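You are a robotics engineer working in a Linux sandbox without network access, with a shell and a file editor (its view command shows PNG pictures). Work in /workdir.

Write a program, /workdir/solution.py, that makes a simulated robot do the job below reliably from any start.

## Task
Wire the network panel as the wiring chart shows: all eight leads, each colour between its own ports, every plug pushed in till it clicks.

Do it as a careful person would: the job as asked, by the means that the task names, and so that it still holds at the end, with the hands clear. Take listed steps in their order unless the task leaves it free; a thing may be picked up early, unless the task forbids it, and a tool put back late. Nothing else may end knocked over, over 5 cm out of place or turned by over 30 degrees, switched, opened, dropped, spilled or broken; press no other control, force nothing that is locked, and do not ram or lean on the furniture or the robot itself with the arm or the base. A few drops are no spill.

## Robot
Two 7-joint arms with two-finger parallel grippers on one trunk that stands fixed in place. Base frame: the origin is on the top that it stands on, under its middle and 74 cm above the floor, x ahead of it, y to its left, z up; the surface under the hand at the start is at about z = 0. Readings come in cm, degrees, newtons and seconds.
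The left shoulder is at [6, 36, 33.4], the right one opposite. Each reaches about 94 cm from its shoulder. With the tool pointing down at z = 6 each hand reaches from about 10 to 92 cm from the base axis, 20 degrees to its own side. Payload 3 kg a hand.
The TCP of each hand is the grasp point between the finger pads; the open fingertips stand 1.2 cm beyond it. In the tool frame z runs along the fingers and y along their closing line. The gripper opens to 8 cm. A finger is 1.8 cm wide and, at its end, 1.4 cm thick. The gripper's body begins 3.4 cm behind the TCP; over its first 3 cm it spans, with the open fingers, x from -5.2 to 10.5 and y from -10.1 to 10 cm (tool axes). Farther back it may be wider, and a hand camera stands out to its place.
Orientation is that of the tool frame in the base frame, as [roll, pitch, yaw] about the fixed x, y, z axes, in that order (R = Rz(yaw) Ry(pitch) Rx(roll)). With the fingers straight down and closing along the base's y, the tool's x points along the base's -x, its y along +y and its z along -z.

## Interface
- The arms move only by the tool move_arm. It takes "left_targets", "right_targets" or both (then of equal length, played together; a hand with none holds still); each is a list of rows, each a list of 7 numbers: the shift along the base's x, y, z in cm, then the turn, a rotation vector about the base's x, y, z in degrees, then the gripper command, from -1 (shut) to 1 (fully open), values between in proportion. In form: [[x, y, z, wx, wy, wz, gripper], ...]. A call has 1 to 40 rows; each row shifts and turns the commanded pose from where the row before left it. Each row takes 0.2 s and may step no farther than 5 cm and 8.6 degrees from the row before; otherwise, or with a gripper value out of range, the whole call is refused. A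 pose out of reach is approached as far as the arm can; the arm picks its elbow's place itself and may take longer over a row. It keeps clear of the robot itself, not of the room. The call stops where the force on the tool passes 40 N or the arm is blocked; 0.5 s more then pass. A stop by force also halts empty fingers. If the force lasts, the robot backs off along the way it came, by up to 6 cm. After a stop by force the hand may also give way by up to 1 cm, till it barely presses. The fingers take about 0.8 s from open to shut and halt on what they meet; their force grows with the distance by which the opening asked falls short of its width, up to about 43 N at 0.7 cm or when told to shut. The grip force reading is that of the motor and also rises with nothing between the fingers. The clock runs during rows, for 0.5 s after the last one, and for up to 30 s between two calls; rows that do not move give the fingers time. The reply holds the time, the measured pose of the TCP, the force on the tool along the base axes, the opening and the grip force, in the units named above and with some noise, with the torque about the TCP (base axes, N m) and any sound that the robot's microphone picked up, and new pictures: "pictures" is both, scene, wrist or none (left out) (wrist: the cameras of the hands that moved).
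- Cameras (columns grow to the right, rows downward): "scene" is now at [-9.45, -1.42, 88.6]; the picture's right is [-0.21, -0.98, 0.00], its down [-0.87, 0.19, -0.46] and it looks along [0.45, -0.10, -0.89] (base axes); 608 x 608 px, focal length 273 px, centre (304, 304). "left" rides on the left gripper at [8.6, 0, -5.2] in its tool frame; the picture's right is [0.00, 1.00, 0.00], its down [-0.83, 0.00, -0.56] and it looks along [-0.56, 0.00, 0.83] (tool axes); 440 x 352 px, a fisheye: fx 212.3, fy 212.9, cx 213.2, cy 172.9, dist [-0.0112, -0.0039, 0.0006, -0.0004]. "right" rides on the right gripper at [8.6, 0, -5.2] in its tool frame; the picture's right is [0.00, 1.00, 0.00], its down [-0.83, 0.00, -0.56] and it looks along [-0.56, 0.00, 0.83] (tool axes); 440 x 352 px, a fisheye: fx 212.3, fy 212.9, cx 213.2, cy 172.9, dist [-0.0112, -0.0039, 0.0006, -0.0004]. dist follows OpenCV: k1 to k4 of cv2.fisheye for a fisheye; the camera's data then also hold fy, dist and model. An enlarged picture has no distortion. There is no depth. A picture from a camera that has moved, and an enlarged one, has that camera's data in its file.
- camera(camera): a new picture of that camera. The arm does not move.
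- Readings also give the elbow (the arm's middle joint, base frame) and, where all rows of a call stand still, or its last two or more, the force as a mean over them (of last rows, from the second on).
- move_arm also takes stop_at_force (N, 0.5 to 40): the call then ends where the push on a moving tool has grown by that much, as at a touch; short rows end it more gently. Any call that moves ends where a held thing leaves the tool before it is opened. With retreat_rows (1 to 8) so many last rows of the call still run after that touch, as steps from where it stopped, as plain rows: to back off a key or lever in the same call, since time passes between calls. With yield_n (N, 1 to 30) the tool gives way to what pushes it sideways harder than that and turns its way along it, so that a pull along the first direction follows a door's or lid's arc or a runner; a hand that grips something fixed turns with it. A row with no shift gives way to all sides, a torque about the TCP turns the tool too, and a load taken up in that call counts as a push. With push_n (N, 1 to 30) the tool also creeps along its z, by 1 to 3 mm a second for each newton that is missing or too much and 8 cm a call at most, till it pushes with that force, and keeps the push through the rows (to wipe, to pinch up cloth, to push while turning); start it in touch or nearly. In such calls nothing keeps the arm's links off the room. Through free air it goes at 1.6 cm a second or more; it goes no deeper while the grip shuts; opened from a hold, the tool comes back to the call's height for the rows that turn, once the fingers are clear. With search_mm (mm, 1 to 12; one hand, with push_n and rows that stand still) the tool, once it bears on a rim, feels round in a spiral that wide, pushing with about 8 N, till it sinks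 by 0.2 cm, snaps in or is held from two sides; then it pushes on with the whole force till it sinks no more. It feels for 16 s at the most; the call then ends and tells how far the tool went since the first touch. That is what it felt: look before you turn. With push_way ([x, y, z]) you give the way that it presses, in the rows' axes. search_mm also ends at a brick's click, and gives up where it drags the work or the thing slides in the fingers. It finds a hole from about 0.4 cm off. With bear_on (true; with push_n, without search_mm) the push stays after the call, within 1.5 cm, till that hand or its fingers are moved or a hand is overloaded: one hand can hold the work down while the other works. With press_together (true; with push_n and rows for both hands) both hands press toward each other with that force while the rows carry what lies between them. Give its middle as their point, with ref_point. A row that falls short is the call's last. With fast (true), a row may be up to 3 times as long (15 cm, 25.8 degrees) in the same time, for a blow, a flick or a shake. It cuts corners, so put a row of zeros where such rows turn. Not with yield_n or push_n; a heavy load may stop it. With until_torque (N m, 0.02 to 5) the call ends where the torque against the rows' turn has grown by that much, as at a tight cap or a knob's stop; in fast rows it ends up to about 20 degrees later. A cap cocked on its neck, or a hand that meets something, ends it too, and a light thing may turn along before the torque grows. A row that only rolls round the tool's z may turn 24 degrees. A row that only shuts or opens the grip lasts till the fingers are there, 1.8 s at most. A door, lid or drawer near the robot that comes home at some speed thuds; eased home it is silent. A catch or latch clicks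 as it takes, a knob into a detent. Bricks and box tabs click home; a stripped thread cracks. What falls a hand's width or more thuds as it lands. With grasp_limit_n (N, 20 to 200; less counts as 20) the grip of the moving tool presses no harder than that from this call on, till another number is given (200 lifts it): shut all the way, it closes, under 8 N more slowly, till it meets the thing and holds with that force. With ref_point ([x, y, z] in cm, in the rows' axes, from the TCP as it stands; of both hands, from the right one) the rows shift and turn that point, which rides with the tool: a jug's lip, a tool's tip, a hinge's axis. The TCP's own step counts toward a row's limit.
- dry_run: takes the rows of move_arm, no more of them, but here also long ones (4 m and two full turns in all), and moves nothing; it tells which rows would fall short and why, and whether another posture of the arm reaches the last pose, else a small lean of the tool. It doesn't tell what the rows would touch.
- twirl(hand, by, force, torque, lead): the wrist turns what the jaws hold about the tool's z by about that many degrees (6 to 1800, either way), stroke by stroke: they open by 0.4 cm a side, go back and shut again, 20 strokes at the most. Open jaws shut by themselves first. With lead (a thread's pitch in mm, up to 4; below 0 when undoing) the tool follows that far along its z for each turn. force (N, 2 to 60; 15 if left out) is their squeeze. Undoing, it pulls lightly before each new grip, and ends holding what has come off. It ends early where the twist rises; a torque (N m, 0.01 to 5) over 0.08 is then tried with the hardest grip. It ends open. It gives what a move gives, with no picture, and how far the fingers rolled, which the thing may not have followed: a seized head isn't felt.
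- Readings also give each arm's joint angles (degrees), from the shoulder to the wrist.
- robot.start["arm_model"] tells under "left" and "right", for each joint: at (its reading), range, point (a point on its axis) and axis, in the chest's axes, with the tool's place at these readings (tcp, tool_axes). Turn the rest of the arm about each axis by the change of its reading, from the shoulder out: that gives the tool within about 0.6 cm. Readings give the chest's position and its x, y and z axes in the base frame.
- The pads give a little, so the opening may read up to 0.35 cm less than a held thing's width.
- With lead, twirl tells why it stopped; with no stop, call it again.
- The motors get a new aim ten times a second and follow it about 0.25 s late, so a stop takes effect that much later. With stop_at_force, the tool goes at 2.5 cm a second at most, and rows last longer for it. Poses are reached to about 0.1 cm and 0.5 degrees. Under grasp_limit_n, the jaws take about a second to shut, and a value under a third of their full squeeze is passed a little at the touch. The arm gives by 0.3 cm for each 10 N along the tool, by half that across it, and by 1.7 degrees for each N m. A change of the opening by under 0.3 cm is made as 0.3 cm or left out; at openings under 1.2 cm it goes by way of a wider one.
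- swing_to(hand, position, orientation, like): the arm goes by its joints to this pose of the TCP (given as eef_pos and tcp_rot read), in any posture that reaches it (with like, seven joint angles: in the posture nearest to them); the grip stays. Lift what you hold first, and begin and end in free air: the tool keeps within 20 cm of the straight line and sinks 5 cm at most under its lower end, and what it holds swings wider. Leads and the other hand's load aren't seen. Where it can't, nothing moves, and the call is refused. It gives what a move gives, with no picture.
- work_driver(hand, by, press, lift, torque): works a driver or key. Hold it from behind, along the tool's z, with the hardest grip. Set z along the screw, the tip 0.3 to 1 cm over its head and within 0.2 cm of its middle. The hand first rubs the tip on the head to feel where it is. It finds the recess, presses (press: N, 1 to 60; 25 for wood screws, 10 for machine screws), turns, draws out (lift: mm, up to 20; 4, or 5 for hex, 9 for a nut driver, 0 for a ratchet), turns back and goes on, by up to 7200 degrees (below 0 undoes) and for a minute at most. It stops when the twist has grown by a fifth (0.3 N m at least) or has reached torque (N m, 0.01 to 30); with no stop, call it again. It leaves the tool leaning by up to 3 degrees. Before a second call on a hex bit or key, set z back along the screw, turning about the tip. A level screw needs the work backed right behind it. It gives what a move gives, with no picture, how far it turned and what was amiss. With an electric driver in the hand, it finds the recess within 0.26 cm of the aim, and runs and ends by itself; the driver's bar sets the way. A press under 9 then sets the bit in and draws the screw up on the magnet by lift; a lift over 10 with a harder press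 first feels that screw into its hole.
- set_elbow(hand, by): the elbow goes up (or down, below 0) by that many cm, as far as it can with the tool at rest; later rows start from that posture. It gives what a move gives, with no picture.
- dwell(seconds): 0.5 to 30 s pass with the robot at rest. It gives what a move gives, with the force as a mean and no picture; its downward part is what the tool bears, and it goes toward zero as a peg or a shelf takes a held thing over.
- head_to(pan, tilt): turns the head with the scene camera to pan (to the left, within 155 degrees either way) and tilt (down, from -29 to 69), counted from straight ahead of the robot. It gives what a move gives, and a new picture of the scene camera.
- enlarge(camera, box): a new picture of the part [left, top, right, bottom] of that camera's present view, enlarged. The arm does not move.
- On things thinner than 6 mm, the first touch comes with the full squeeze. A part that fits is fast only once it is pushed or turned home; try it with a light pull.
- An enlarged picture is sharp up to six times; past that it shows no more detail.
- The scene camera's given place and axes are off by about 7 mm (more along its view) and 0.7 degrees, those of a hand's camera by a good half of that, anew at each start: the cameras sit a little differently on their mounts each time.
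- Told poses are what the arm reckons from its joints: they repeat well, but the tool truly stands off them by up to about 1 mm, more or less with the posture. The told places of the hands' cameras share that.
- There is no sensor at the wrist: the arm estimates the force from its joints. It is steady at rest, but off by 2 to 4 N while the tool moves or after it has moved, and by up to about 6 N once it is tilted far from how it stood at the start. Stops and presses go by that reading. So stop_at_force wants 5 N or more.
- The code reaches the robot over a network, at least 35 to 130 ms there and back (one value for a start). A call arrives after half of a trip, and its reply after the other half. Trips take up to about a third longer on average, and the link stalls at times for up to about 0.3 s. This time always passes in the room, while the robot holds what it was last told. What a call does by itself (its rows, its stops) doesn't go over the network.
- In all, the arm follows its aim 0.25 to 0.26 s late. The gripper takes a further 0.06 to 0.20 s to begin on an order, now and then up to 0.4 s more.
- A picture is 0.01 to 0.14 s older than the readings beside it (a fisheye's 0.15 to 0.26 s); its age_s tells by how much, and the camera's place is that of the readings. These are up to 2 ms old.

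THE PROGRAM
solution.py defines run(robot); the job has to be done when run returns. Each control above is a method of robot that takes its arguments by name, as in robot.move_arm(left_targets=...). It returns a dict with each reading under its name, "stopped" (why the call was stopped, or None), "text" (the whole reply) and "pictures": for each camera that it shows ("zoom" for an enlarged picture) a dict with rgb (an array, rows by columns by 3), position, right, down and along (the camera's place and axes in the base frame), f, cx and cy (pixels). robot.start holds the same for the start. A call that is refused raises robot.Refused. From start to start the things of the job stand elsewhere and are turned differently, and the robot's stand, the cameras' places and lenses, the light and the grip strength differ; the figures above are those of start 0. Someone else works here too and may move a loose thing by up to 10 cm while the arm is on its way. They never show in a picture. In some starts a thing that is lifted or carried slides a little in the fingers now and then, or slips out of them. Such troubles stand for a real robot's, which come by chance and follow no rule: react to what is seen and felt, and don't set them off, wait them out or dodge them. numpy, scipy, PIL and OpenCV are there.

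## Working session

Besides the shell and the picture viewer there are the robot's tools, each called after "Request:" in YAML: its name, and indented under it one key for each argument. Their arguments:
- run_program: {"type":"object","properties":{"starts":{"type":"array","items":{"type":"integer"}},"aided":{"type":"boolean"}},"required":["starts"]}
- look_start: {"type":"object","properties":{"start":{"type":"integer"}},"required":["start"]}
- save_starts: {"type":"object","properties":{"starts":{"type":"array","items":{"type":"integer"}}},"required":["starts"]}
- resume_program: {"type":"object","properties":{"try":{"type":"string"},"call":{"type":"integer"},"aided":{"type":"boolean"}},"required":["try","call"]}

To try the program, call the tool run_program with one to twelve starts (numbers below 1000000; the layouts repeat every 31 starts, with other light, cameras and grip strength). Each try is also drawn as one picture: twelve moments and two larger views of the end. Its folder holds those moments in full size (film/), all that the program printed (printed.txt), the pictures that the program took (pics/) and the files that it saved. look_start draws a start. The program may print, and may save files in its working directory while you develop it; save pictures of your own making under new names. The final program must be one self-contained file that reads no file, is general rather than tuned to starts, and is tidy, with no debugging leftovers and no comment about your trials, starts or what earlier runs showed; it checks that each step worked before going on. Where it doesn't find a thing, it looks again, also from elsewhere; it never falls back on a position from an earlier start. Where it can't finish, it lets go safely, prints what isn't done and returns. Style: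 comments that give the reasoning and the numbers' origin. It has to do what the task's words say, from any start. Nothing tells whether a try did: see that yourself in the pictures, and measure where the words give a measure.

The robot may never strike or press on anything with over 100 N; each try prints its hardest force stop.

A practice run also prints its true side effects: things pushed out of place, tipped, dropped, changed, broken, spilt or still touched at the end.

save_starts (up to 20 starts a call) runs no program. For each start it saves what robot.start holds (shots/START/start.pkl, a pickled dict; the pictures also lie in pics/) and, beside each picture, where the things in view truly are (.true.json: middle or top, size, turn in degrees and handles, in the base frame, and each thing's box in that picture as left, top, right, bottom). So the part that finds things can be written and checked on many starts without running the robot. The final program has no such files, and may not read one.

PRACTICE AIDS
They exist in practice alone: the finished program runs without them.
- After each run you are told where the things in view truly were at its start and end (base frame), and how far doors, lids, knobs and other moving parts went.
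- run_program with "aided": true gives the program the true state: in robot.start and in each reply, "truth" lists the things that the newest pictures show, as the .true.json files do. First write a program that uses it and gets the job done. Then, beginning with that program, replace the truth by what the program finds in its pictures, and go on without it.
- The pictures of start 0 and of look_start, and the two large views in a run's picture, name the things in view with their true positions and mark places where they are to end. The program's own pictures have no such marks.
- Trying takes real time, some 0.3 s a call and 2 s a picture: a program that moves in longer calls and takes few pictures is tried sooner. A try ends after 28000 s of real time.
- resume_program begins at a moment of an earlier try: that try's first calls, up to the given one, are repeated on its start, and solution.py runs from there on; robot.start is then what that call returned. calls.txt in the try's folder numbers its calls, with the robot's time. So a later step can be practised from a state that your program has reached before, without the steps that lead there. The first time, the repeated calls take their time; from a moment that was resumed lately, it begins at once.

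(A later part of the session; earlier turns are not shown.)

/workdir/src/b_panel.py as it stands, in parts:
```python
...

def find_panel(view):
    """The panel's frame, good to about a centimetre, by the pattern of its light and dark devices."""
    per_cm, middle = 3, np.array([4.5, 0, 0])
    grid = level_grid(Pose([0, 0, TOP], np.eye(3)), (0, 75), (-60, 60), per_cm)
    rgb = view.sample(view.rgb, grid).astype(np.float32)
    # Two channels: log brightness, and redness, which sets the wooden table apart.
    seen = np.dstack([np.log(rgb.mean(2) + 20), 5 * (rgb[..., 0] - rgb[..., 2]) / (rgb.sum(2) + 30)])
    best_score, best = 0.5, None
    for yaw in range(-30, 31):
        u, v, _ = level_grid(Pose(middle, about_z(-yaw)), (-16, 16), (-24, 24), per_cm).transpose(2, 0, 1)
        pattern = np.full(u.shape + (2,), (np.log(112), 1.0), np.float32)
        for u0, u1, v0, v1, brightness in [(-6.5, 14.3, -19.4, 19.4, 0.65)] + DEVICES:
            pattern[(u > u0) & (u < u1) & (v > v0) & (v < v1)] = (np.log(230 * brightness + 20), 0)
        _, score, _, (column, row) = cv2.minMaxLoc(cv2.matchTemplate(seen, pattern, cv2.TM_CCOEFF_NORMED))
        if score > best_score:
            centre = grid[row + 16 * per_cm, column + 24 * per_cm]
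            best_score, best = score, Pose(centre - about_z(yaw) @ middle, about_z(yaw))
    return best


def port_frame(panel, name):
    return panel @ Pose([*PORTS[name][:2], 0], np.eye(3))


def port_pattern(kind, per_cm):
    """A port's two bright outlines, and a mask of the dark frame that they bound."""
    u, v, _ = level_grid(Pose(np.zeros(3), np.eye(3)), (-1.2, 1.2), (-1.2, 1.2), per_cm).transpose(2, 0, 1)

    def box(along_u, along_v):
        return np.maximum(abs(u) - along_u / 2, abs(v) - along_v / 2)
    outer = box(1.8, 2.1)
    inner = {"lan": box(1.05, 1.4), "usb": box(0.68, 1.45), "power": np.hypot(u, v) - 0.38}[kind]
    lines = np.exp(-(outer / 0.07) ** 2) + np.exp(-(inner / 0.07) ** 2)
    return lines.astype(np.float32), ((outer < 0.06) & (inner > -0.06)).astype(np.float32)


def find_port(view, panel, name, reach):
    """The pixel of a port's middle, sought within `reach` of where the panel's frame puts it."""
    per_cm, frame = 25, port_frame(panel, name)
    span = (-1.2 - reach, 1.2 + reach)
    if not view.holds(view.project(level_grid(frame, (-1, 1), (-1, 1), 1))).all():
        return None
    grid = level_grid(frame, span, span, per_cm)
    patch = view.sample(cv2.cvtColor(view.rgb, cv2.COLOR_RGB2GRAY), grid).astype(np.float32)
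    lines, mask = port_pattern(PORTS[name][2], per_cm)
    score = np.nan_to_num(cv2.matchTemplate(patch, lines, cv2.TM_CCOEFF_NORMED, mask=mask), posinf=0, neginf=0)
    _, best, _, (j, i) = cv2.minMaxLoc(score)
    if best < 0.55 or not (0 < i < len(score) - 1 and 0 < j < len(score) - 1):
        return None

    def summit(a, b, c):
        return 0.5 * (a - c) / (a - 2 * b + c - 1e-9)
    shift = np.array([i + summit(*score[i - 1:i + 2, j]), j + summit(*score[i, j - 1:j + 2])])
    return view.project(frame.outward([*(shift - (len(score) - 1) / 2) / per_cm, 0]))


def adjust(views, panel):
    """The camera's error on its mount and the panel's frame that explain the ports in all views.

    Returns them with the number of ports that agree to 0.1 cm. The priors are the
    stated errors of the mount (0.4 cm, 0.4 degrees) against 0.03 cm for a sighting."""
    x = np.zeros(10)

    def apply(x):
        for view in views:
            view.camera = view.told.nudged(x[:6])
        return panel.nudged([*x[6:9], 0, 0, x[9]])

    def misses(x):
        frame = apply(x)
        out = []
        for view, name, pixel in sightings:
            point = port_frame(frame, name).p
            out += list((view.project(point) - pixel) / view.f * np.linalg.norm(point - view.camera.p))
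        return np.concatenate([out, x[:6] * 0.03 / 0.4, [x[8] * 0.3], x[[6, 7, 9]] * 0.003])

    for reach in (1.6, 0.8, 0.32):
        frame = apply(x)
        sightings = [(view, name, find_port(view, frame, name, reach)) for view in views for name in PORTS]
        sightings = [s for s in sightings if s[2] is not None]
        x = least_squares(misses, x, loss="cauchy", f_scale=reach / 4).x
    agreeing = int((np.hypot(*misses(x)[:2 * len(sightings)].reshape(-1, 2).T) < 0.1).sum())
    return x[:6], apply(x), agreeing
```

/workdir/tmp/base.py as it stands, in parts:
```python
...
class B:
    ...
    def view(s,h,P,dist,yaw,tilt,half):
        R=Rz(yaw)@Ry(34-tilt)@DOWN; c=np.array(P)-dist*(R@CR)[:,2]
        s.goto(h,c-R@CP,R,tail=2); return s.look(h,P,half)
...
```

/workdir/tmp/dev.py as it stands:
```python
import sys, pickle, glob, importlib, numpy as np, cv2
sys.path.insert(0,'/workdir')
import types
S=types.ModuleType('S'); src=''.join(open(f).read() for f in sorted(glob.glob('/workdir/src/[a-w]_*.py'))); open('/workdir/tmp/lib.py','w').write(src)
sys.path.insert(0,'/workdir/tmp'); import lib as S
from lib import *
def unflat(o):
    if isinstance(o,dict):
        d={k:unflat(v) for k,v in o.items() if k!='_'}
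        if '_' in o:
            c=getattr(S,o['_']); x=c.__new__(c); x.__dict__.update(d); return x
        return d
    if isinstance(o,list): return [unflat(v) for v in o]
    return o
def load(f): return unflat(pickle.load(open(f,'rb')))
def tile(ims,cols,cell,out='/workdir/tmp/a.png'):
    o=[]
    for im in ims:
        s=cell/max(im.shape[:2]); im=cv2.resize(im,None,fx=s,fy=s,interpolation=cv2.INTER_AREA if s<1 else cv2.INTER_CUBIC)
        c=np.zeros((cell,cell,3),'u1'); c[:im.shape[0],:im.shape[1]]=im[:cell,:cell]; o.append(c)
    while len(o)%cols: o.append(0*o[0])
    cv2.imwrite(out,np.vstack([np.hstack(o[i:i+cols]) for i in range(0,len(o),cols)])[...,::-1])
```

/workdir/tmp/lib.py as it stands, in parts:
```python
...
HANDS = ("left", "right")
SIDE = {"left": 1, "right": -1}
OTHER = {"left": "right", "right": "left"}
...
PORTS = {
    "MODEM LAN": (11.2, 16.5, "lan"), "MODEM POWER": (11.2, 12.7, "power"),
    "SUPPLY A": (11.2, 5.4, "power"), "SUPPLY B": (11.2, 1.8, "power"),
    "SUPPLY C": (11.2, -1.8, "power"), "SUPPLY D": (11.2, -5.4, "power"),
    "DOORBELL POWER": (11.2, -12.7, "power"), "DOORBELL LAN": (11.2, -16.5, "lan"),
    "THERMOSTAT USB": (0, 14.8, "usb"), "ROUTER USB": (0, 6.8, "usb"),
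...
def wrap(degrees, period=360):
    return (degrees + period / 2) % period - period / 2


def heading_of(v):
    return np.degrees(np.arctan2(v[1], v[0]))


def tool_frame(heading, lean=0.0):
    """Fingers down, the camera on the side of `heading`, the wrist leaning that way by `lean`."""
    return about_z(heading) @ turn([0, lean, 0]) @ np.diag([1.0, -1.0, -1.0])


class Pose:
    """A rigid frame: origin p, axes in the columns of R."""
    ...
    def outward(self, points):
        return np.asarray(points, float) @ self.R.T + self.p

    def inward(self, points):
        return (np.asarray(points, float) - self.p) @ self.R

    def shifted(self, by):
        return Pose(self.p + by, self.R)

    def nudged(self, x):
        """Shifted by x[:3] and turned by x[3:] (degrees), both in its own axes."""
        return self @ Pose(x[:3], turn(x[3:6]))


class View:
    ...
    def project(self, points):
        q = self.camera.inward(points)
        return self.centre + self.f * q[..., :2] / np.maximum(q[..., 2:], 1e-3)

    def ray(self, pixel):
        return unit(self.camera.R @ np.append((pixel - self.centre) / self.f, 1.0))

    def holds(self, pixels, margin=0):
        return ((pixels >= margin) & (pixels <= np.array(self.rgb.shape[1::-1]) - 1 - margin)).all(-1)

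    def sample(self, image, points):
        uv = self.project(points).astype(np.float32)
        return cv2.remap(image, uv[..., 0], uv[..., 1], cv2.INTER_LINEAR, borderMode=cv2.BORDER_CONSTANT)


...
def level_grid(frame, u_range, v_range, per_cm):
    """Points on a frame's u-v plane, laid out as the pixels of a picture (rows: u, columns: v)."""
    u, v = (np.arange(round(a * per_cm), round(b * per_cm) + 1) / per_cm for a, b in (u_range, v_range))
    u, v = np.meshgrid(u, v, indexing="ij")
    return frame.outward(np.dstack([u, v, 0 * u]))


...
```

View /workdir/tmp/a.png

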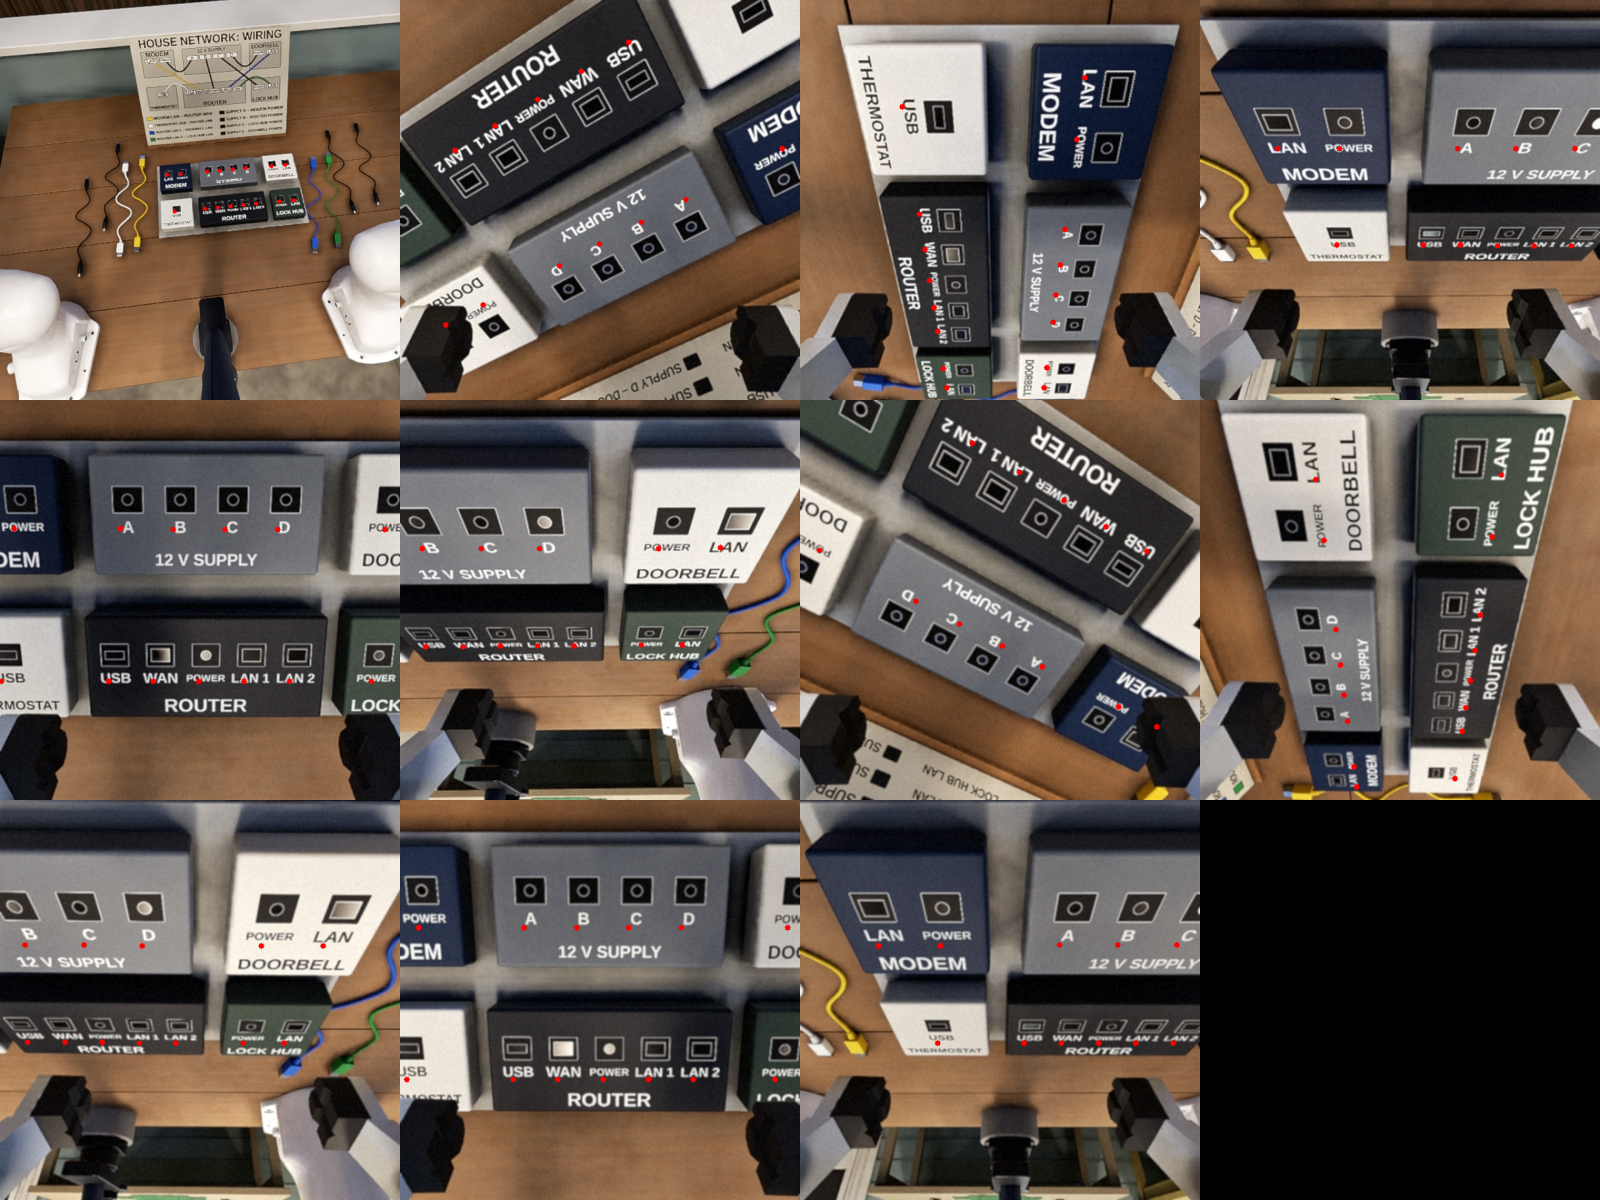

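```bash
cd /workdir; python - <<'E'
s=open('src/b_panel.py').read()
a=s.index('def find_port('); b=s.index('def adjust(')
s=s[:a]+'''def port_scores(view, panel, name, reach):
    """How well a port's pattern fits at each shift within `reach` of where the panel's frame puts it."""
    frame, span = port_frame(panel, name), (-1.2 - reach, 1.2 + reach)
    if not view.holds(view.project(level_grid(frame, (-1, 1), (-1, 1), 1))).all():
        return None
    patch = view.sample(cv2.cvtColor(view.rgb, cv2.COLOR_RGB2GRAY), level_grid(frame, span, span, PORT_PX))
    lines, mask = port_pattern(PORTS[name][2])
    scores = cv2.matchTemplate(patch.astype(np.float32), lines, cv2.TM_CCOEFF_NORMED, mask=mask)
    return np.where(abs(scores) <= 1, scores, 0)


def find_port(view, panel, name, reach):
    """The pixel of a port's middle, or None."""
    scores = port_scores(view, panel, name, reach)
    if scores is None:
        return None
    _, best, _, (j, i) = cv2.minMaxLoc(scores)
    if best < 0.55 or not (0 < i < len(scores) - 1 and 0 < j < len(scores) - 1):
        return None

    def summit(a, b, c):
        return 0.5 * (a - c) / (a - 2 * b + c - 1e-9)
    peak = np.array([i + summit(*scores[i - 1:i + 2, j]), j + summit(*scores[i, j - 1:j + 2])])
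    return view.project(port_frame(panel, name).outward([*(peak - (len(scores) - 1) / 2) / PORT_PX, 0]))


def recentre(views, panel):
    """Shifts the panel's frame to where all its ports fit at once; the scene camera is off by up to 3 cm."""
    maps = [port_scores(view, panel, name, 4.4) for view in views for name in PORTS]
    slack = np.ones((PORT_PX, PORT_PX))  # the hand camera is not yet calibrated either
    votes = [cv2.dilate(np.maximum(m - 0.4, 0), slack) for m in maps if m is not None]
    if not votes:
        return panel
    total = cv2.GaussianBlur(sum(votes), (0, 0), PORT_PX / 4)
    j, i = cv2.minMaxLoc(total)[3]
    return panel @ Pose([*(np.array([i, j]) - (len(total) - 1) / 2) / PORT_PX, 0], np.eye(3))


'''+s[b:]
s=s.replace('def port_pattern(kind, per_cm):','def port_pattern(kind):').replace('(-1.2, 1.2), (-1.2, 1.2), per_cm)','(-1.2, 1.2), (-1.2, 1.2), PORT_PX)')
s=s.replace('def find_panel(view):','PORT_PX = 25  # pixels to the cm at which ports are matched\n\n\ndef find_panel(view):')
s=s.replace('    x = np.zeros(10)\n','    x, panel = np.zeros(10), recentre(views, panel)\n').replace('(1.6, 0.8, 0.32)','(1.6, 0.8, 0.4)')
open('src/b_panel.py','w').write(s)
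E
cat > tmp/t1.py <<'E'
from dev import *
import time
L=load('runs/012_start2/log.pkl')
p=find_panel(L['scene']); E={}
for h in HANDS:
    for v in L[h]: v.camera=v.told
    t=time.time(); e,fr,n=adjust(L[h],p); E[h]=e; print(e.round(2),fr.p.round(3),heading_of(fr.R[:,0]),n,time.time()-t)
    R={}
    for v in L[h]:
        for nm in PORTS:
            px=find_port(v,fr,nm,.4)
            if px is not None:
                r=v.ray(px); P=v.camera.p+r*(fr.p[2]-v.camera.p[2])/r[2]; R.setdefault(nm,[]).append(port_frame(fr,nm).inward(P)[:2])
    print({k:(len(r),*np.mean(r,0).round(2).tolist()) for k,r in R.items()})
pickle.dump(E,open('tmp/e012.pkl','wb'))
tile([v.rgb for c,vs,_,_ in L['hang'] for v in vs],6,300)
E
python tmp/t1.py
```

```text
[-0.13 -0.11 -0.31 -0.14  0.23  0.15] [32.601 -8.455  3.434] -1.0170781422435275 56 1.8661739826202393
{'SUPPLY A': (4, -0.01, -0.01), 'SUPPLY B': (4, -0.01, -0.01), 'SUPPLY C': (4, -0.0, 0.01), 'SUPPLY D': (4, -0.0, 0.0), 'DOORBELL POWER': (3, -0.0, -0.01), 'ROUTER USB': (5, 0.02, -0.01), 'ROUTER WAN': (4, -0.02, 0.0), 'ROUTER POWER': (5, 0.0, 0.0), 'ROUTER LAN 1': (5, -0.01, -0.0), 'ROUTER LAN 2': (4, -0.0, 0.01), 'MODEM LAN': (2, -0.01, -0.0), 'MODEM POWER': (3, -0.0, -0.01), 'DOORBELL LAN': (2, 0.01, 0.01), 'THERMOSTAT USB': (2, 0.01, -0.01), 'LOCK HUB POWER': (3, 0.0, 0.02), 'LOCK HUB LAN': (2, -0.0, -0.03)}
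[ 0.07  0.29  0.18 -0.17 -0.33 -0.37] [32.555 -8.44   3.308] -1.0518014326384357 52 1.8757691383361816
{'MODEM POWER': (4, -0.01, -0.01), 'SUPPLY A': (4, -0.0, -0.01), 'SUPPLY B': (4, -0.0, -0.01), 'SUPPLY C': (4, 0.01, -0.0), 'SUPPLY D': (4, 0.01, 0.0), 'ROUTER USB': (5, -0.01, 0.0), 'ROUTER WAN': (3, -0.0, -0.01), 'ROUTER POWER': (5, 0.0, 0.0), 'ROUTER LAN 1': (4, 0.01, 0.01), 'ROUTER LAN 2': (3, 0.01, -0.01), 'DOORBELL POWER': (2, -0.01, 0.0), 'DOORBELL LAN': (2, -0.01, 0.01), 'THERMOSTAT USB': (2, -0.02, 0.01), 'LOCK HUB POWER': (3, 0.01, 0.01), 'LOCK HUB LAN': (2, -0.01, 0.02), 'MODEM LAN': (1, -0.03, 0.02)}
```

View /workdir/tmp/a.png

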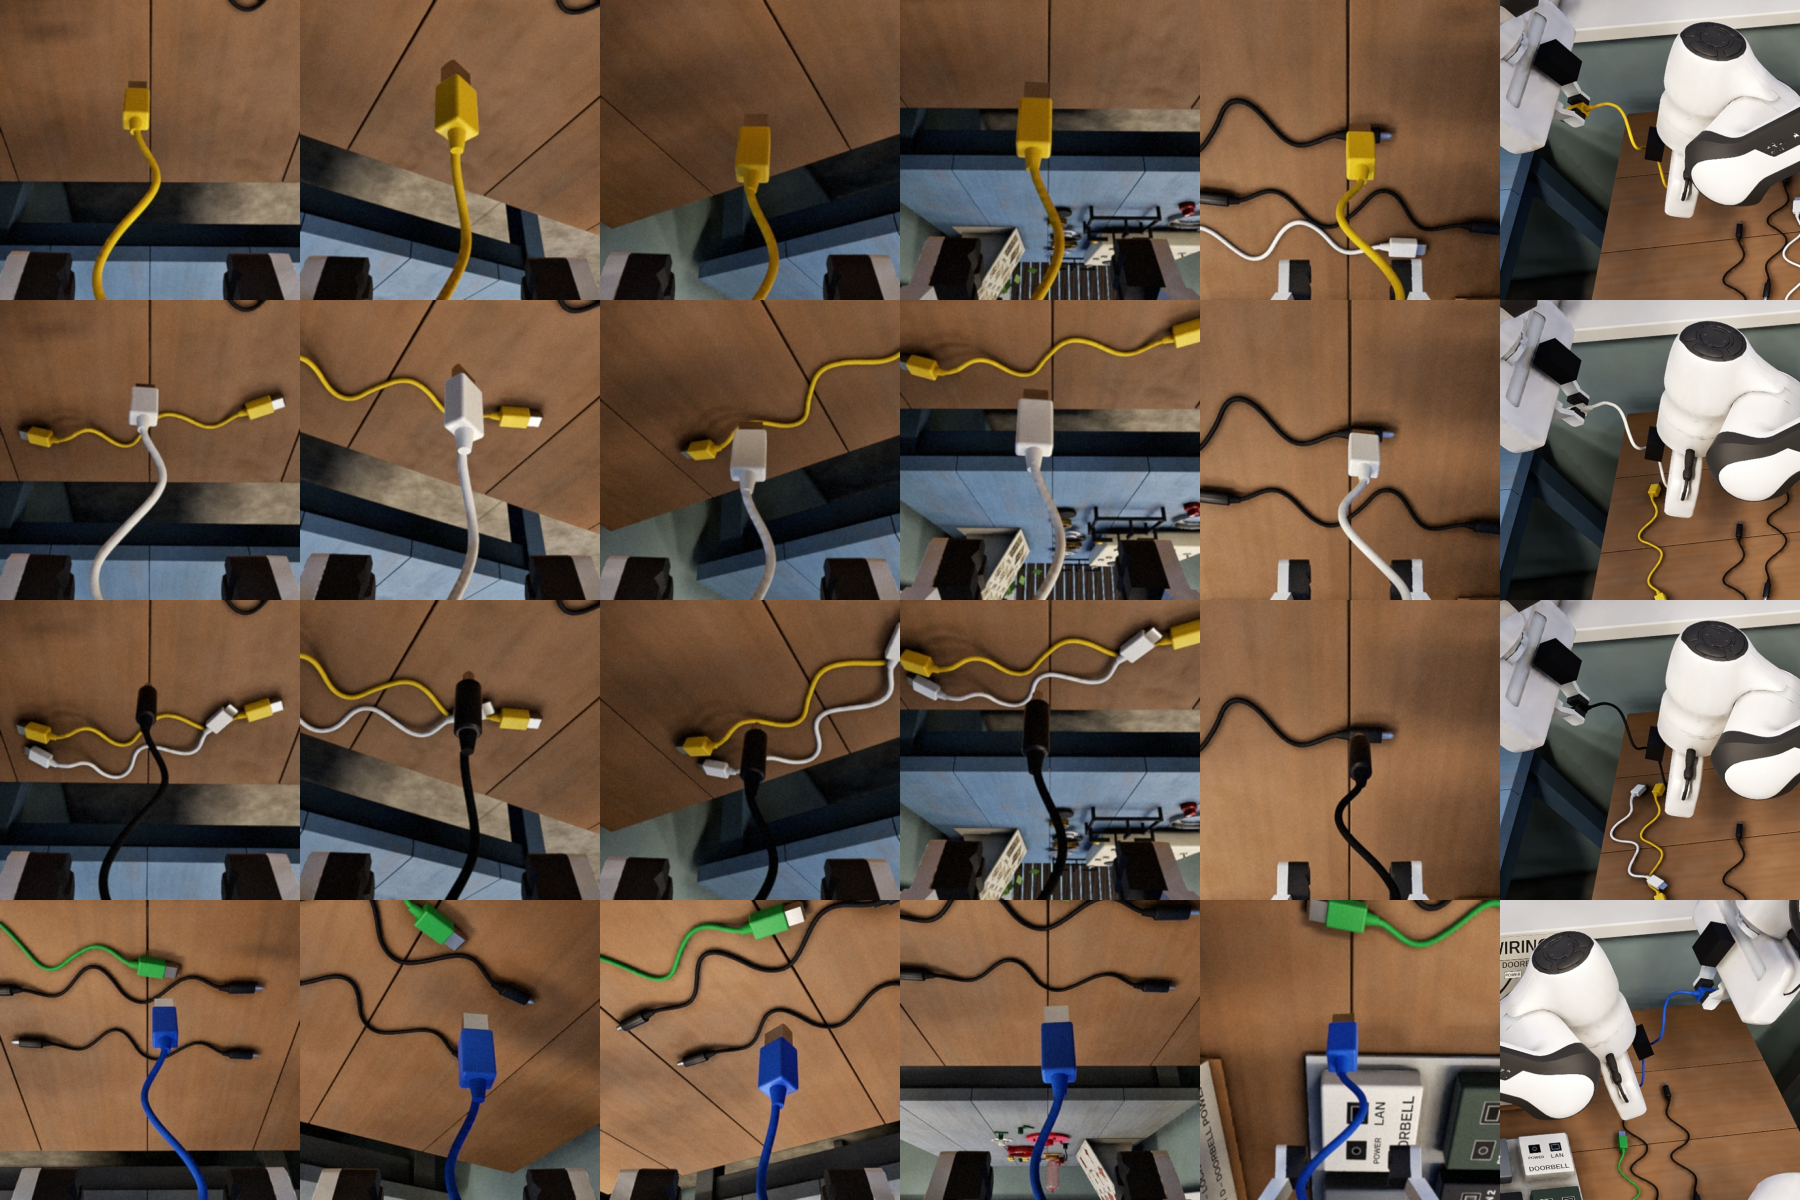

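```bash
cd /workdir
cat > src/c_plug.py <<'E'


# ---------------------------------------------------------------- seeing plugs

# A plug's frame: origin in the middle of the body's front face, z toward the tip,
# y across the wide side. Sizes: the body's (x, y), then the metal tip's (x, y, length).
BODY_LENGTH, BOOT_LENGTH = 2.6, 0.9
PLUGS = {"lan": ((1.3, 1.5), (0.8, 1.17, 1.3)),
         "usb": ((1.0, 1.6), (0.45, 1.2, 0.9)),
         "power": ((1.2, 1.2), (0.55, 0.55, 0.95))}
KIND = {"white": "usb", "yellow": "lan", "green": "lan", "blue": "lan", "black": "power"}


def plug_parts(kind):
    """The corners of three convex solids: body, boot and tip."""
    def ring(x, y, z, radius):  # a rectangle with rounded corners; a circle where they meet
        a = np.radians(np.arange(7.5, 360, 15))
        c, s = np.cos(a), np.sin(a)
        return np.column_stack([np.sign(c) * (x / 2 - radius) + radius * c,
                                np.sign(s) * (y / 2 - radius) + radius * s, 0 * a + z])

    def section(x, y, z, inset, radius):
        x, y = x - 2 * inset, y - 2 * inset
        return ring(x, y, z, x / 2 if kind == "power" else max(radius - inset, 0.005))
    (x, y), (tip_x, tip_y, tip_z) = PLUGS[kind]
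    fillet = [(0, 0.1), (0.03, 0.03), (0.1, 0)]
    body = [section(x, y, z, inset, 0.1) for d, inset in fillet for z in (-d, d - BODY_LENGTH)]
    boot = [ring(0.75, 0.75, -BODY_LENGTH, 0.375), ring(0.5, 0.5, -BODY_LENGTH - BOOT_LENGTH, 0.25)]
    tip = [section(tip_x, tip_y, z, inset, 0) for z, inset in ((0, 0), (tip_z - 0.2, 0), (tip_z, 0.08))]
    return [np.vstack(part) for part in (body, boot, tip)]


PARTS = {kind: plug_parts(kind) for kind in PLUGS}


def likeness(rgb, colour):
    """From 0 to 1, how much each pixel looks like a lead of that colour rather than the wooden table."""
    r, g, b = cv2.GaussianBlur(rgb.astype(np.float32), (0, 0), 0.8).transpose(2, 0, 1)
    total = r + g + b + 25
    level = total / np.percentile(total, 65)  # the cameras set their exposure anew for each picture

    def ramp(value, low, high):
        return np.clip((value - low) / (high - low), 0, 1)
    if colour == "yellow":
        return ramp((np.minimum(r, g) - b) / total, 0.17, 0.3)
    if colour == "green":
        return ramp((g - np.maximum(r, b)) / total, 0.03, 0.18)
    if colour == "blue":
        return ramp((b - np.maximum(r, g)) / total, 0.05, 0.22)
    if colour == "white":
        return ramp((np.maximum(r, g) - b) / total, 0.17, 0.08) * ramp((b - r) / total, 0.2, 0.1) * ramp(level, 0.6, 0.9)
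    return ramp(level, 0.7, 0.4) * ramp((np.maximum(g, b) - r) / total, 0.2, 0.1)


def hull_of(view, points):
    """The points' outline in a view: their indices in order, and their pixels."""
    pixels = view.project(points).astype(np.float32)
    order = cv2.convexHull(pixels, returnPoints=False).ravel()
    return order, pixels[order]


def is_inside(polygon, pixels, margin):
    """Which pixels lie in a convex outline (as from hull_of), or within `margin` of it."""
    along = np.roll(polygon, -1, 0) - polygon
    outward = np.column_stack([along[:, 1], -along[:, 0]]) / (np.linalg.norm(along, axis=1)[:, None] + 1e-9)
    return (((pixels[:, None] - polygon) * outward).sum(2) < margin).all(1)


def outline(view, kind, plug):
    """Points on a plug's silhouette (in its frame), their outward normals in the view, and which are the tip's."""
    hulls = [hull_of(view, plug.outward(part)) for part in PARTS[kind]]
    per_cm = view.f / np.linalg.norm(plug.p - view.camera.p)
    points, normals, on_tip = [], [], []
    for index, (part, (order, polygon)) in enumerate(zip(PARTS[kind], hulls)):
        along = np.roll(polygon, -1, 0) - polygon
        lengths = np.linalg.norm(along, axis=1) + 1e-9
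        ends = np.cumsum(lengths)
        at = np.arange(0, ends[-1], 0.1 * per_cm)
        edge = np.searchsorted(ends, at)
        share = (1 - (ends[edge] - at) / lengths[edge])[:, None]
        corners = part[order]
        p = corners[edge] * (1 - share) + np.roll(corners, -1, 0)[edge] * share
        # Body and boot have one colour, and the body hides the tip's root.
        keep = ~is_inside(hulls[1 if index == 0 else 0][1], view.project(plug.outward(p)), 0.08 * per_cm)
        if index == 1:
            keep &= p[:, 2] > 0.05 - BODY_LENGTH - BOOT_LENGTH  # the cord goes on from there
        points.append(p[keep])
        normals.append((np.column_stack([along[:, 1], -along[:, 0]]) / lengths[:, None])[edge][keep])
        on_tip.append(np.full(keep.sum(), index == 2))
    return np.vstack(points), np.vstack(normals), np.concatenate(on_tip)


class Sight:
    """A view, prepared for fitting a plug of one colour."""

    def __init__(self, view, colour):
        self.view, self.kind = view, KIND[colour]
        self.like = likeness(view.rgb, colour)
        # The square root evens out the contrast between dark and bright parts.
        self.tone = np.sqrt(cv2.GaussianBlur(view.rgb.astype(np.float32), (0, 0), 0.8) / 255)

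    def edges(self, plug, reach):
        """Seeks the plug's edge across its predicted outline, up to `reach` either way.

        Returns the outline's points, normals, the pixels found, their weights and the pixels per cm."""
        points, normals, on_tip = outline(self.view, self.kind, plug)
        pixels = self.view.project(plug.outward(points))
        per_cm = self.view.f / np.linalg.norm(plug.p - self.view.camera.p)
        stride = max(reach * per_cm / 10, 0.35)
        steps = np.arange(-16, 17) * stride
        uv = (pixels[:, None] + normals[:, None] * steps[:, None]).astype(np.float32)
        like, tone = (cv2.remap(image, uv[..., 0], uv[..., 1], cv2.INTER_LINEAR, borderMode=cv2.BORDER_REPLICATE)
                      for image in (self.like, self.tone))

        def drop(profile, width):  # the mean of `width` samples inside less that of as many outside
            return sum(profile[:, 5 - k:28 - k] - profile[:, 5 + k:28 + k] for k in range(1, width + 1)) / width
        contrast = np.linalg.norm(drop(tone, 2), axis=2)
        # An edge counts in full where the plug's colour ends at it. The metal tip mirrors
        # its surroundings, so its edges are taken by contrast alone, and only from close by.
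        leaving = np.clip(drop(like, 5), 0, 1)
        trust = np.where(on_tip[:, None], 0.3 * (reach < 0.1), leaving + 0.15 * (reach < 0.1))
        strength = contrast * trust * np.exp(-0.5 * (np.arange(-11, 12) / 10) ** 2)
        best, row = strength[:, 1:-1].argmax(1) + 1, np.arange(len(points))
        a, b, c = (contrast[row, best + k] for k in (-1, 0, 1))
        shift = (best - 11 + np.clip(0.5 * (a - c) / np.minimum(a - 2 * b + c, -1e-6), -1, 1)) * stride
        weights = np.minimum(strength[row, best] / 0.06, 1) * self.view.holds(pixels, 3)
        return points, normals, pixels + normals * shift[:, None], weights, per_cm, on_tip


def fit_plug(sights, guess, spread, reaches=(0.4, 0.25, 0.15, 0.08, 0.05)):
    """Moves a plug's frame till its outline lies on the edges in all views.

    `spread` tells how far the guess may be off: three shifts and three turns in its own axes.
    Returns the frame, and the share of the outline of body and boot that lies on an edge."""
    x = np.zeros(6)
    for reach in reaches:
        found = [(s.view, *s.edges(guess.nudged(x), reach)) for s in sights]

        def misses(x):
            plug = guess.nudged(x)
            return np.concatenate([((view.project(plug.outward(points)) - pixels) * normals).sum(1) / per_cm
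                                   for view, points, normals, pixels, _, per_cm, _ in found])
        weights = np.concatenate([f[4] for f in found])
        scale = reach / 3
        for _ in range(3):  # Gauss-Newton steps that give less weight to stray edges
            miss = misses(x)
            slopes = np.column_stack([(misses(x + d) - miss) / 0.01 for d in 0.01 * np.eye(6)])
            w = weights / (1 + (miss / scale) ** 2) / (3 * scale) ** 2
            prior = 1 / np.square(spread)
            x = x - np.linalg.solve(slopes.T * w @ slopes + np.diag(prior), slopes.T @ (w * miss) + prior * x)
    coloured = ~np.concatenate([f[6] for f in found])
    return guess.nudged(x), float((weights * np.exp(-(misses(x) / 0.035) ** 2))[coloured].mean())


def locate_plug(sights, guess, half_sizes, pitch=0.2):
    """The shift of a plug's frame, within a box along the base's axes, that suits all views best."""
    axes = [np.arange(-h, h + 1e-6, pitch) for h in half_sizes]
    shifts = np.stack(np.meshgrid(*axes, indexing="ij"), -1).reshape(len(axes[0]), -1, 3)
    total = 0
    for sight in sights:
        view = sight.view
        per_cm = view.f / np.linalg.norm(guess.p - view.camera.p)
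        half = int(4.3 * per_cm)
        origin = view.project(guess.p) - half
        body, boot = (cv2.fillConvexPoly(np.zeros((2 * half + 1,) * 2, np.float32),
                                         np.int32(hull_of(view, guess.outward(part))[1] - origin + 0.5), 1)
                      for part in PARTS[sight.kind][:2])
        inside = np.maximum(body, boot)
        around = cv2.dilate(body, np.ones((int(0.4 * per_cm) * 2 + 1,) * 2)) * (1 - inside)
        scores = cv2.filter2D(sight.like, -1, inside / inside.sum() - around / around.sum(),
                              borderType=cv2.BORDER_CONSTANT)
        total = total + view.sample(scores, guess.p + shifts)
    best = np.unravel_index(total.argmax(), total.shape)
    return guess.shifted(shifts[best]), float(total[best]) / len(sights)
E
cat >> tmp/dev.py <<'E'
def draw(view,kind,plug,half=3.2,size=330,src=None):
    c=view.project(plug.outward([0,0,-1.1])); k=view.f/np.linalg.norm(plug.p-view.camera.p); s=size/(2*half*k)
    M=np.array([[s,0,size/2-s*c[0]],[0,s,size/2-s*c[1]]]); im=cv2.warpAffine(view.rgb if src is None else src,M,(size,size),flags=cv2.INTER_CUBIC)
    p,n,t=outline(view,kind,plug)
    for q in view.project(plug.outward(p))@M[:,:2].T+M[:,2]: cv2.circle(im,(int(round(q[0])),int(round(q[1]))),0,(255,0,255),2)
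    return im
def descr(p):
    z=p.R[:,2]; return f"{p.p.round(2)} axis {np.degrees(z[:2]).round(1)} twist {wrap(heading_of(p.R[:,1]),180):.1f}"
E
cat > tmp/t2.py <<'E'
from dev import *
import time
L=load('runs/012_start2/log.pkl'); E=pickle.load(open('tmp/e012.pkl','rb')); ims=[]
for c,vs,tr,hp in L['hang']:
    X='right' if c=='blue' else 'left'; Y=OTHER[X]; s=SIDE[X]
    for v in vs[:4]: v.camera=v.told.nudged(E[Y])
    si=[Sight(v,c) for v in vs[:4]]
    g=Pose([44,36*s,13],tool_frame(-90*s))
    print(c,tr[0]['centre'],tr[0]['yaw'],tr[0]['tilt'])
    for sel in ([0,1,2,3],[1,2],[0,1],[0,2],[0,3],[1,3]):
        t=time.time(); ss=[si[i] for i in sel]
        p,sc=locate_plug(ss,g,(4,4,4)); q,ql=fit_plug(ss,p,[1,1,1,15,15,40])
        print(sel,round(sc,2),descr(q),round(ql,2),q.outward([0,0,-1.1]).round(2),round(time.time()-t,2))
        if len(sel)==4: ims+=[draw(v,KIND[c],q) for v in vs[:4]]+[draw(vs[0],KIND[c],q,6,src=np.dstack([si[0].like*255]*3).astype('u1'))]
tile(ims,5,330)
E
python tmp/t2.py
```

```text
yellow [44.6, 36.6, 13.8] -2.0 5
[0, 1, 2, 3] 0.4 [44.86 34.14 13.68] axis [ 4.3 -7.1] twist 25.7 0.18 [44.78 34.27 14.77] 0.11
[1, 2] 0.45 [43.92 35.58 11.76] axis [ 4.1 -6. ] twist -18.9 0.42 [43.85 35.69 12.85] 0.05
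[0, 1] 0.64 [44.88 33.77 12.93] axis [-0.4  2.2] twist -0.0 0.49 [44.89 33.72 14.03] 0.05
[0, 2] 0.43 [44.88 33.88 12.74] axis [-0.6  0.7] twist 0.6 0.4 [44.89 33.86 13.84] 0.04
[0, 3] 0.52 [44.64 31.4  16.25] axis [ 1.2 -2.7] twist -0.1 0.26 [44.62 31.45 17.35] 0.04
[1, 3] 0.73 [44.41 34.87 12.9 ] axis [-1.9 -0.5] twist -8.2 0.25 [44.45 34.89 14.  ] 0.05
white [44.7, 36.5, 14.0] -6.0 5
[0, 1, 2, 3] 0.43 [44.37 34.26 13.52] axis [-4.1  3.7] twist -30.5 0.19 [44.45 34.19 14.62] 0.07
[1, 2] 0.43 [43.81 35.12 12.1 ] axis [ 3.4 -5.9] twist -21.2 0.35 [43.75 35.24 13.2 ] 0.04
[0, 1] 0.64 [44.33 33.87 12.2 ] axis [-0.5 -4.9] twist -4.9 0.33 [44.34 33.97 13.29] 0.04
[0, 2] 0.5 [43.92 36.16 14.51] axis [-0.2  2.8] twist -30.6 0.22 [43.92 36.1  15.61] 0.04
[0, 3] 0.67 [44.16 32.24 15.61] axis [1.5 2.4] twist 7.0 0.15 [44.13 32.19 16.7 ] 0.04
[1, 3] 0.8 [44.29 34.35 13.4 ] axis [-4.9  4. ] twist -30.5 0.3 [44.38 34.27 14.49] 0.04
black [44.5, 36.4, 14.0] -3.0 4
[0, 1, 2, 3] 0.41 [44.21 34.24 13.38] axis [-4.9  6. ] twist -2.2 0.2 [44.3  34.12 14.47] 0.07
[1, 2] 0.48 [43.39 35.72 15.16] axis [1.1 7.8] twist -6.3 0.21 [43.37 35.57 16.25] 0.04
[0, 1] 0.66 [44.29 34.17 12.93] axis [ 3.1 -4.9] twist 2.3 0.28 [44.23 34.27 14.02] 0.04
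[0, 2] 0.44 [43.49 35.71 15.17] axis [3.9 8.8] twist -27.7 0.19 [43.42 35.54 16.26] 0.04
[0, 3] 0.54 [44.18 32.25 14.63] axis [-1.9  4.8] twist -22.4 0.36 [44.21 32.16 15.73] 0.04
[1, 3] 0.62 [44.45 33.84 13.83] axis [-0.3 -3.1] twist 24.4 0.33 [44.45 33.9  14.93] 0.04
blue [44.4, -36.3, 14.3] -177.0 5
[0, 1, 2, 3] 0.39 [ 44.87 -35.26  14.2 ] axis [ 6.6 -8.1] twist 34.1 0.14 [ 44.75 -35.1   15.28] 0.09
[1, 2] 0.59 [ 45.48 -36.14  14.63] axis [5.4 3.4] twist -24.0 0.25 [ 45.38 -36.21  15.72] 0.04
[0, 1] 0.59 [ 45.09 -34.94  12.32] axis [-0.6  4.8] twist -1.9 0.4 [ 45.1  -35.03  13.41] 0.04
[0, 2] 0.46 [ 44.99 -33.74  13.98] axis [ 0.8 -8.1] twist 1.9 0.31 [ 44.97 -33.59  15.07] 0.04
[0, 3] 0.51 [ 44.65 -31.92  16.17] axis [-0.7 -1.4] twist -11.2 0.25 [ 44.66 -31.89  17.27] 0.04
[1, 3] 0.77 [ 44.84 -35.27  14.19] axis [ 5.6 -7.1] twist 30.8 0.25 [ 44.73 -35.14  15.28] 0.04
```

View /workdir/tmp/a.png

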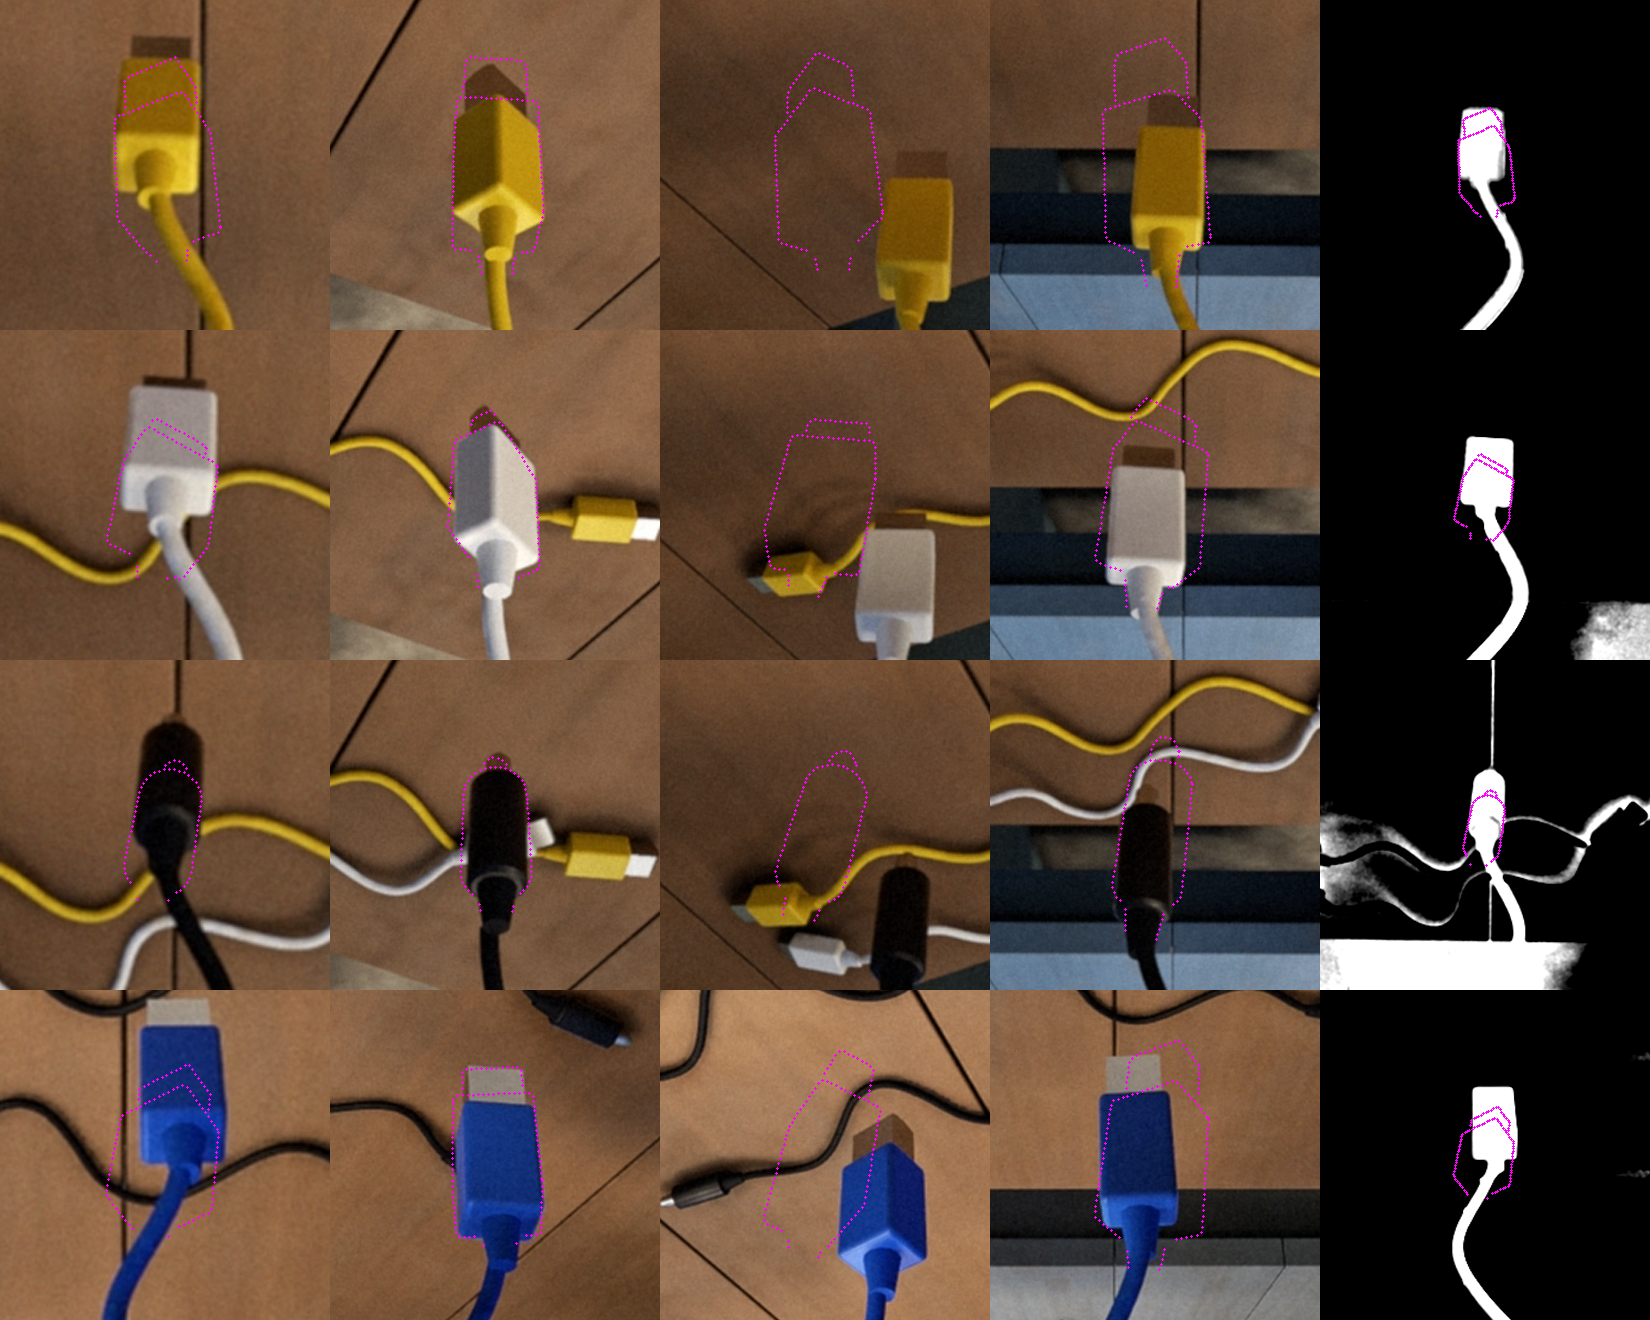

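```bash
cd /workdir; cat > tmp/t3.py <<'E'
from dev import *
L=load('runs/012_start2/log.pkl'); E=pickle.load(open('tmp/e012.pkl','rb')); ims=[]
for c,vs,tr,hp in L['hang']:
    X='right' if c=='blue' else 'left'; Y=OTHER[X]; s=SIDE[X]
    for v in vs[:4]: v.camera=v.told.nudged(E[Y])
    vs[4].camera=vs[4].told.nudged(E[X])
    q=Pose(np.array(tr[0]['centre'])-[0,0,1.1],tool_frame(-90*s))
    ims+=[draw(v,KIND[c],q,4.5) for v in vs[:5]]
    for i in range(5):
        si=[Sight(vs[i],c)]; g=Pose(q.p,q.R)
        best=max((fit_plug(si,locate_plug(si,g.nudged([0,0,0,0,0,t]),(3,.2,3))[0],[1,1,1,15,15,40]) for t in (-30,0,30)),key=lambda r:r[1])
        print(c,i,descr(best[0]),round(best[1],2),best[0].outward([0,0,-1.1]).round(2))
tile(ims,5,300)
E
python tmp/t3.py; grep -n "" runs/012_start2/calls.txt | sed -n 38,56p | cut -c1-150
```

```text
yellow 0 [44.98 34.99 10.93] axis [ -1.  -16.6] twist 11.0 0.58 [45.   35.31 11.98]
yellow 1 [43.94 35.55 11.81] axis [ 3.5 -5.3] twist -19.9 0.83 [43.87 35.65 12.9 ]
yellow 2 [44.81 37.92 12.63] axis [-0.1  5.8] twist -29.0 0.72 [44.81 37.81 13.73]
yellow 3 [44.6  36.8  12.66] axis [-0.3 10.1] twist -1.7 0.78 [44.6  36.6  13.74]
yellow 4 [44.74 36.58 12.56] axis [-0.6  5.5] twist -1.6 0.87 [44.75 36.47 13.65]
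white 0 [44.35 34.5  11.61] axis [-2.1 -6.8] twist -33.2 0.49 [44.39 34.64 12.7 ]
white 1 [43.7  35.32 11.81] axis [ 3.8 -6.6] twist -17.1 0.57 [43.63 35.44 12.9 ]
white 2 [44.84 37.66 12.82] axis [0.1 5.6] twist -28.3 0.84 [44.84 37.55 13.91]
white 3 [44.77 36.54 12.73] axis [1.  8.6] twist -8.2 0.85 [44.75 36.38 13.82]
white 4 [44.82 36.58 12.69] axis [0.1 5.1] twist -5.8 0.94 [44.82 36.49 13.79]
black 0 [44.21 35.61  9.9 ] axis [-1.3 -0.2] twist -46.3 0.0 [44.23 35.62 11.  ]
black 1 [43.16 35.69 11.14] axis [ 0.5 -3.9] twist -27.3 0.69 [43.15 35.76 12.23]
black 2 [44.4  37.26 13.34] axis [1.  8.5] twist -45.8 0.8 [44.38 37.1  14.43]
black 3 [44.58 36.55 12.73] axis [-0.3  6.5] twist -17.7 0.49 [44.59 36.43 13.83]
black 4 [44.64 36.52 12.87] axis [-0.7  3.8] twist -34.0 0.73 [44.66 36.45 13.97]
blue 0 [ 45.11 -35.17  11.92] axis [-0.9 11. ] twist -4.4 0.69 [ 45.12 -35.38  13.  ]
blue 1 [ 45.65 -36.35  13.03] axis [-1.1  1.8] twist 23.0 0.91 [ 45.67 -36.39  14.12]
blue 2 [ 45.17 -36.79  14.63] axis [ 2. -4.] twist -20.5 0.46 [ 45.13 -36.71  15.73]
blue 3 [ 44.42 -36.8   13.28] axis [-1.5  0.8] twist 1.9 0.73 [ 44.45 -36.82  14.38]
blue 4 [ 44.37 -36.32  12.69] axis [-0.8 -5.5] twist 2.7 0.68 [ 44.38 -36.21  13.78]
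38:38 58.1 s move_arm
39:39 62.6 s move_arm
40:40 62.7 s enlarge
41:41 64.3 s move_arm
42:42 64.4 s enlarge
43:43 66.8 s move_arm
44:44 66.9 s enlarge
45:45 68.7 s move_arm
46:46 68.8 s enlarge
47:47 68.9 s enlarge
48:48 69.0 s enlarge
49:49 74.2 s move_arm
50:50 78.8 s move_arm
51:51 80.2 s move_arm
52:52 84.2 s move_arm
53:53 84.4 s enlarge
54:54 87.8 s move_arm
55:55 87.9 s enlarge
56:56 89.7 s move_arm
```

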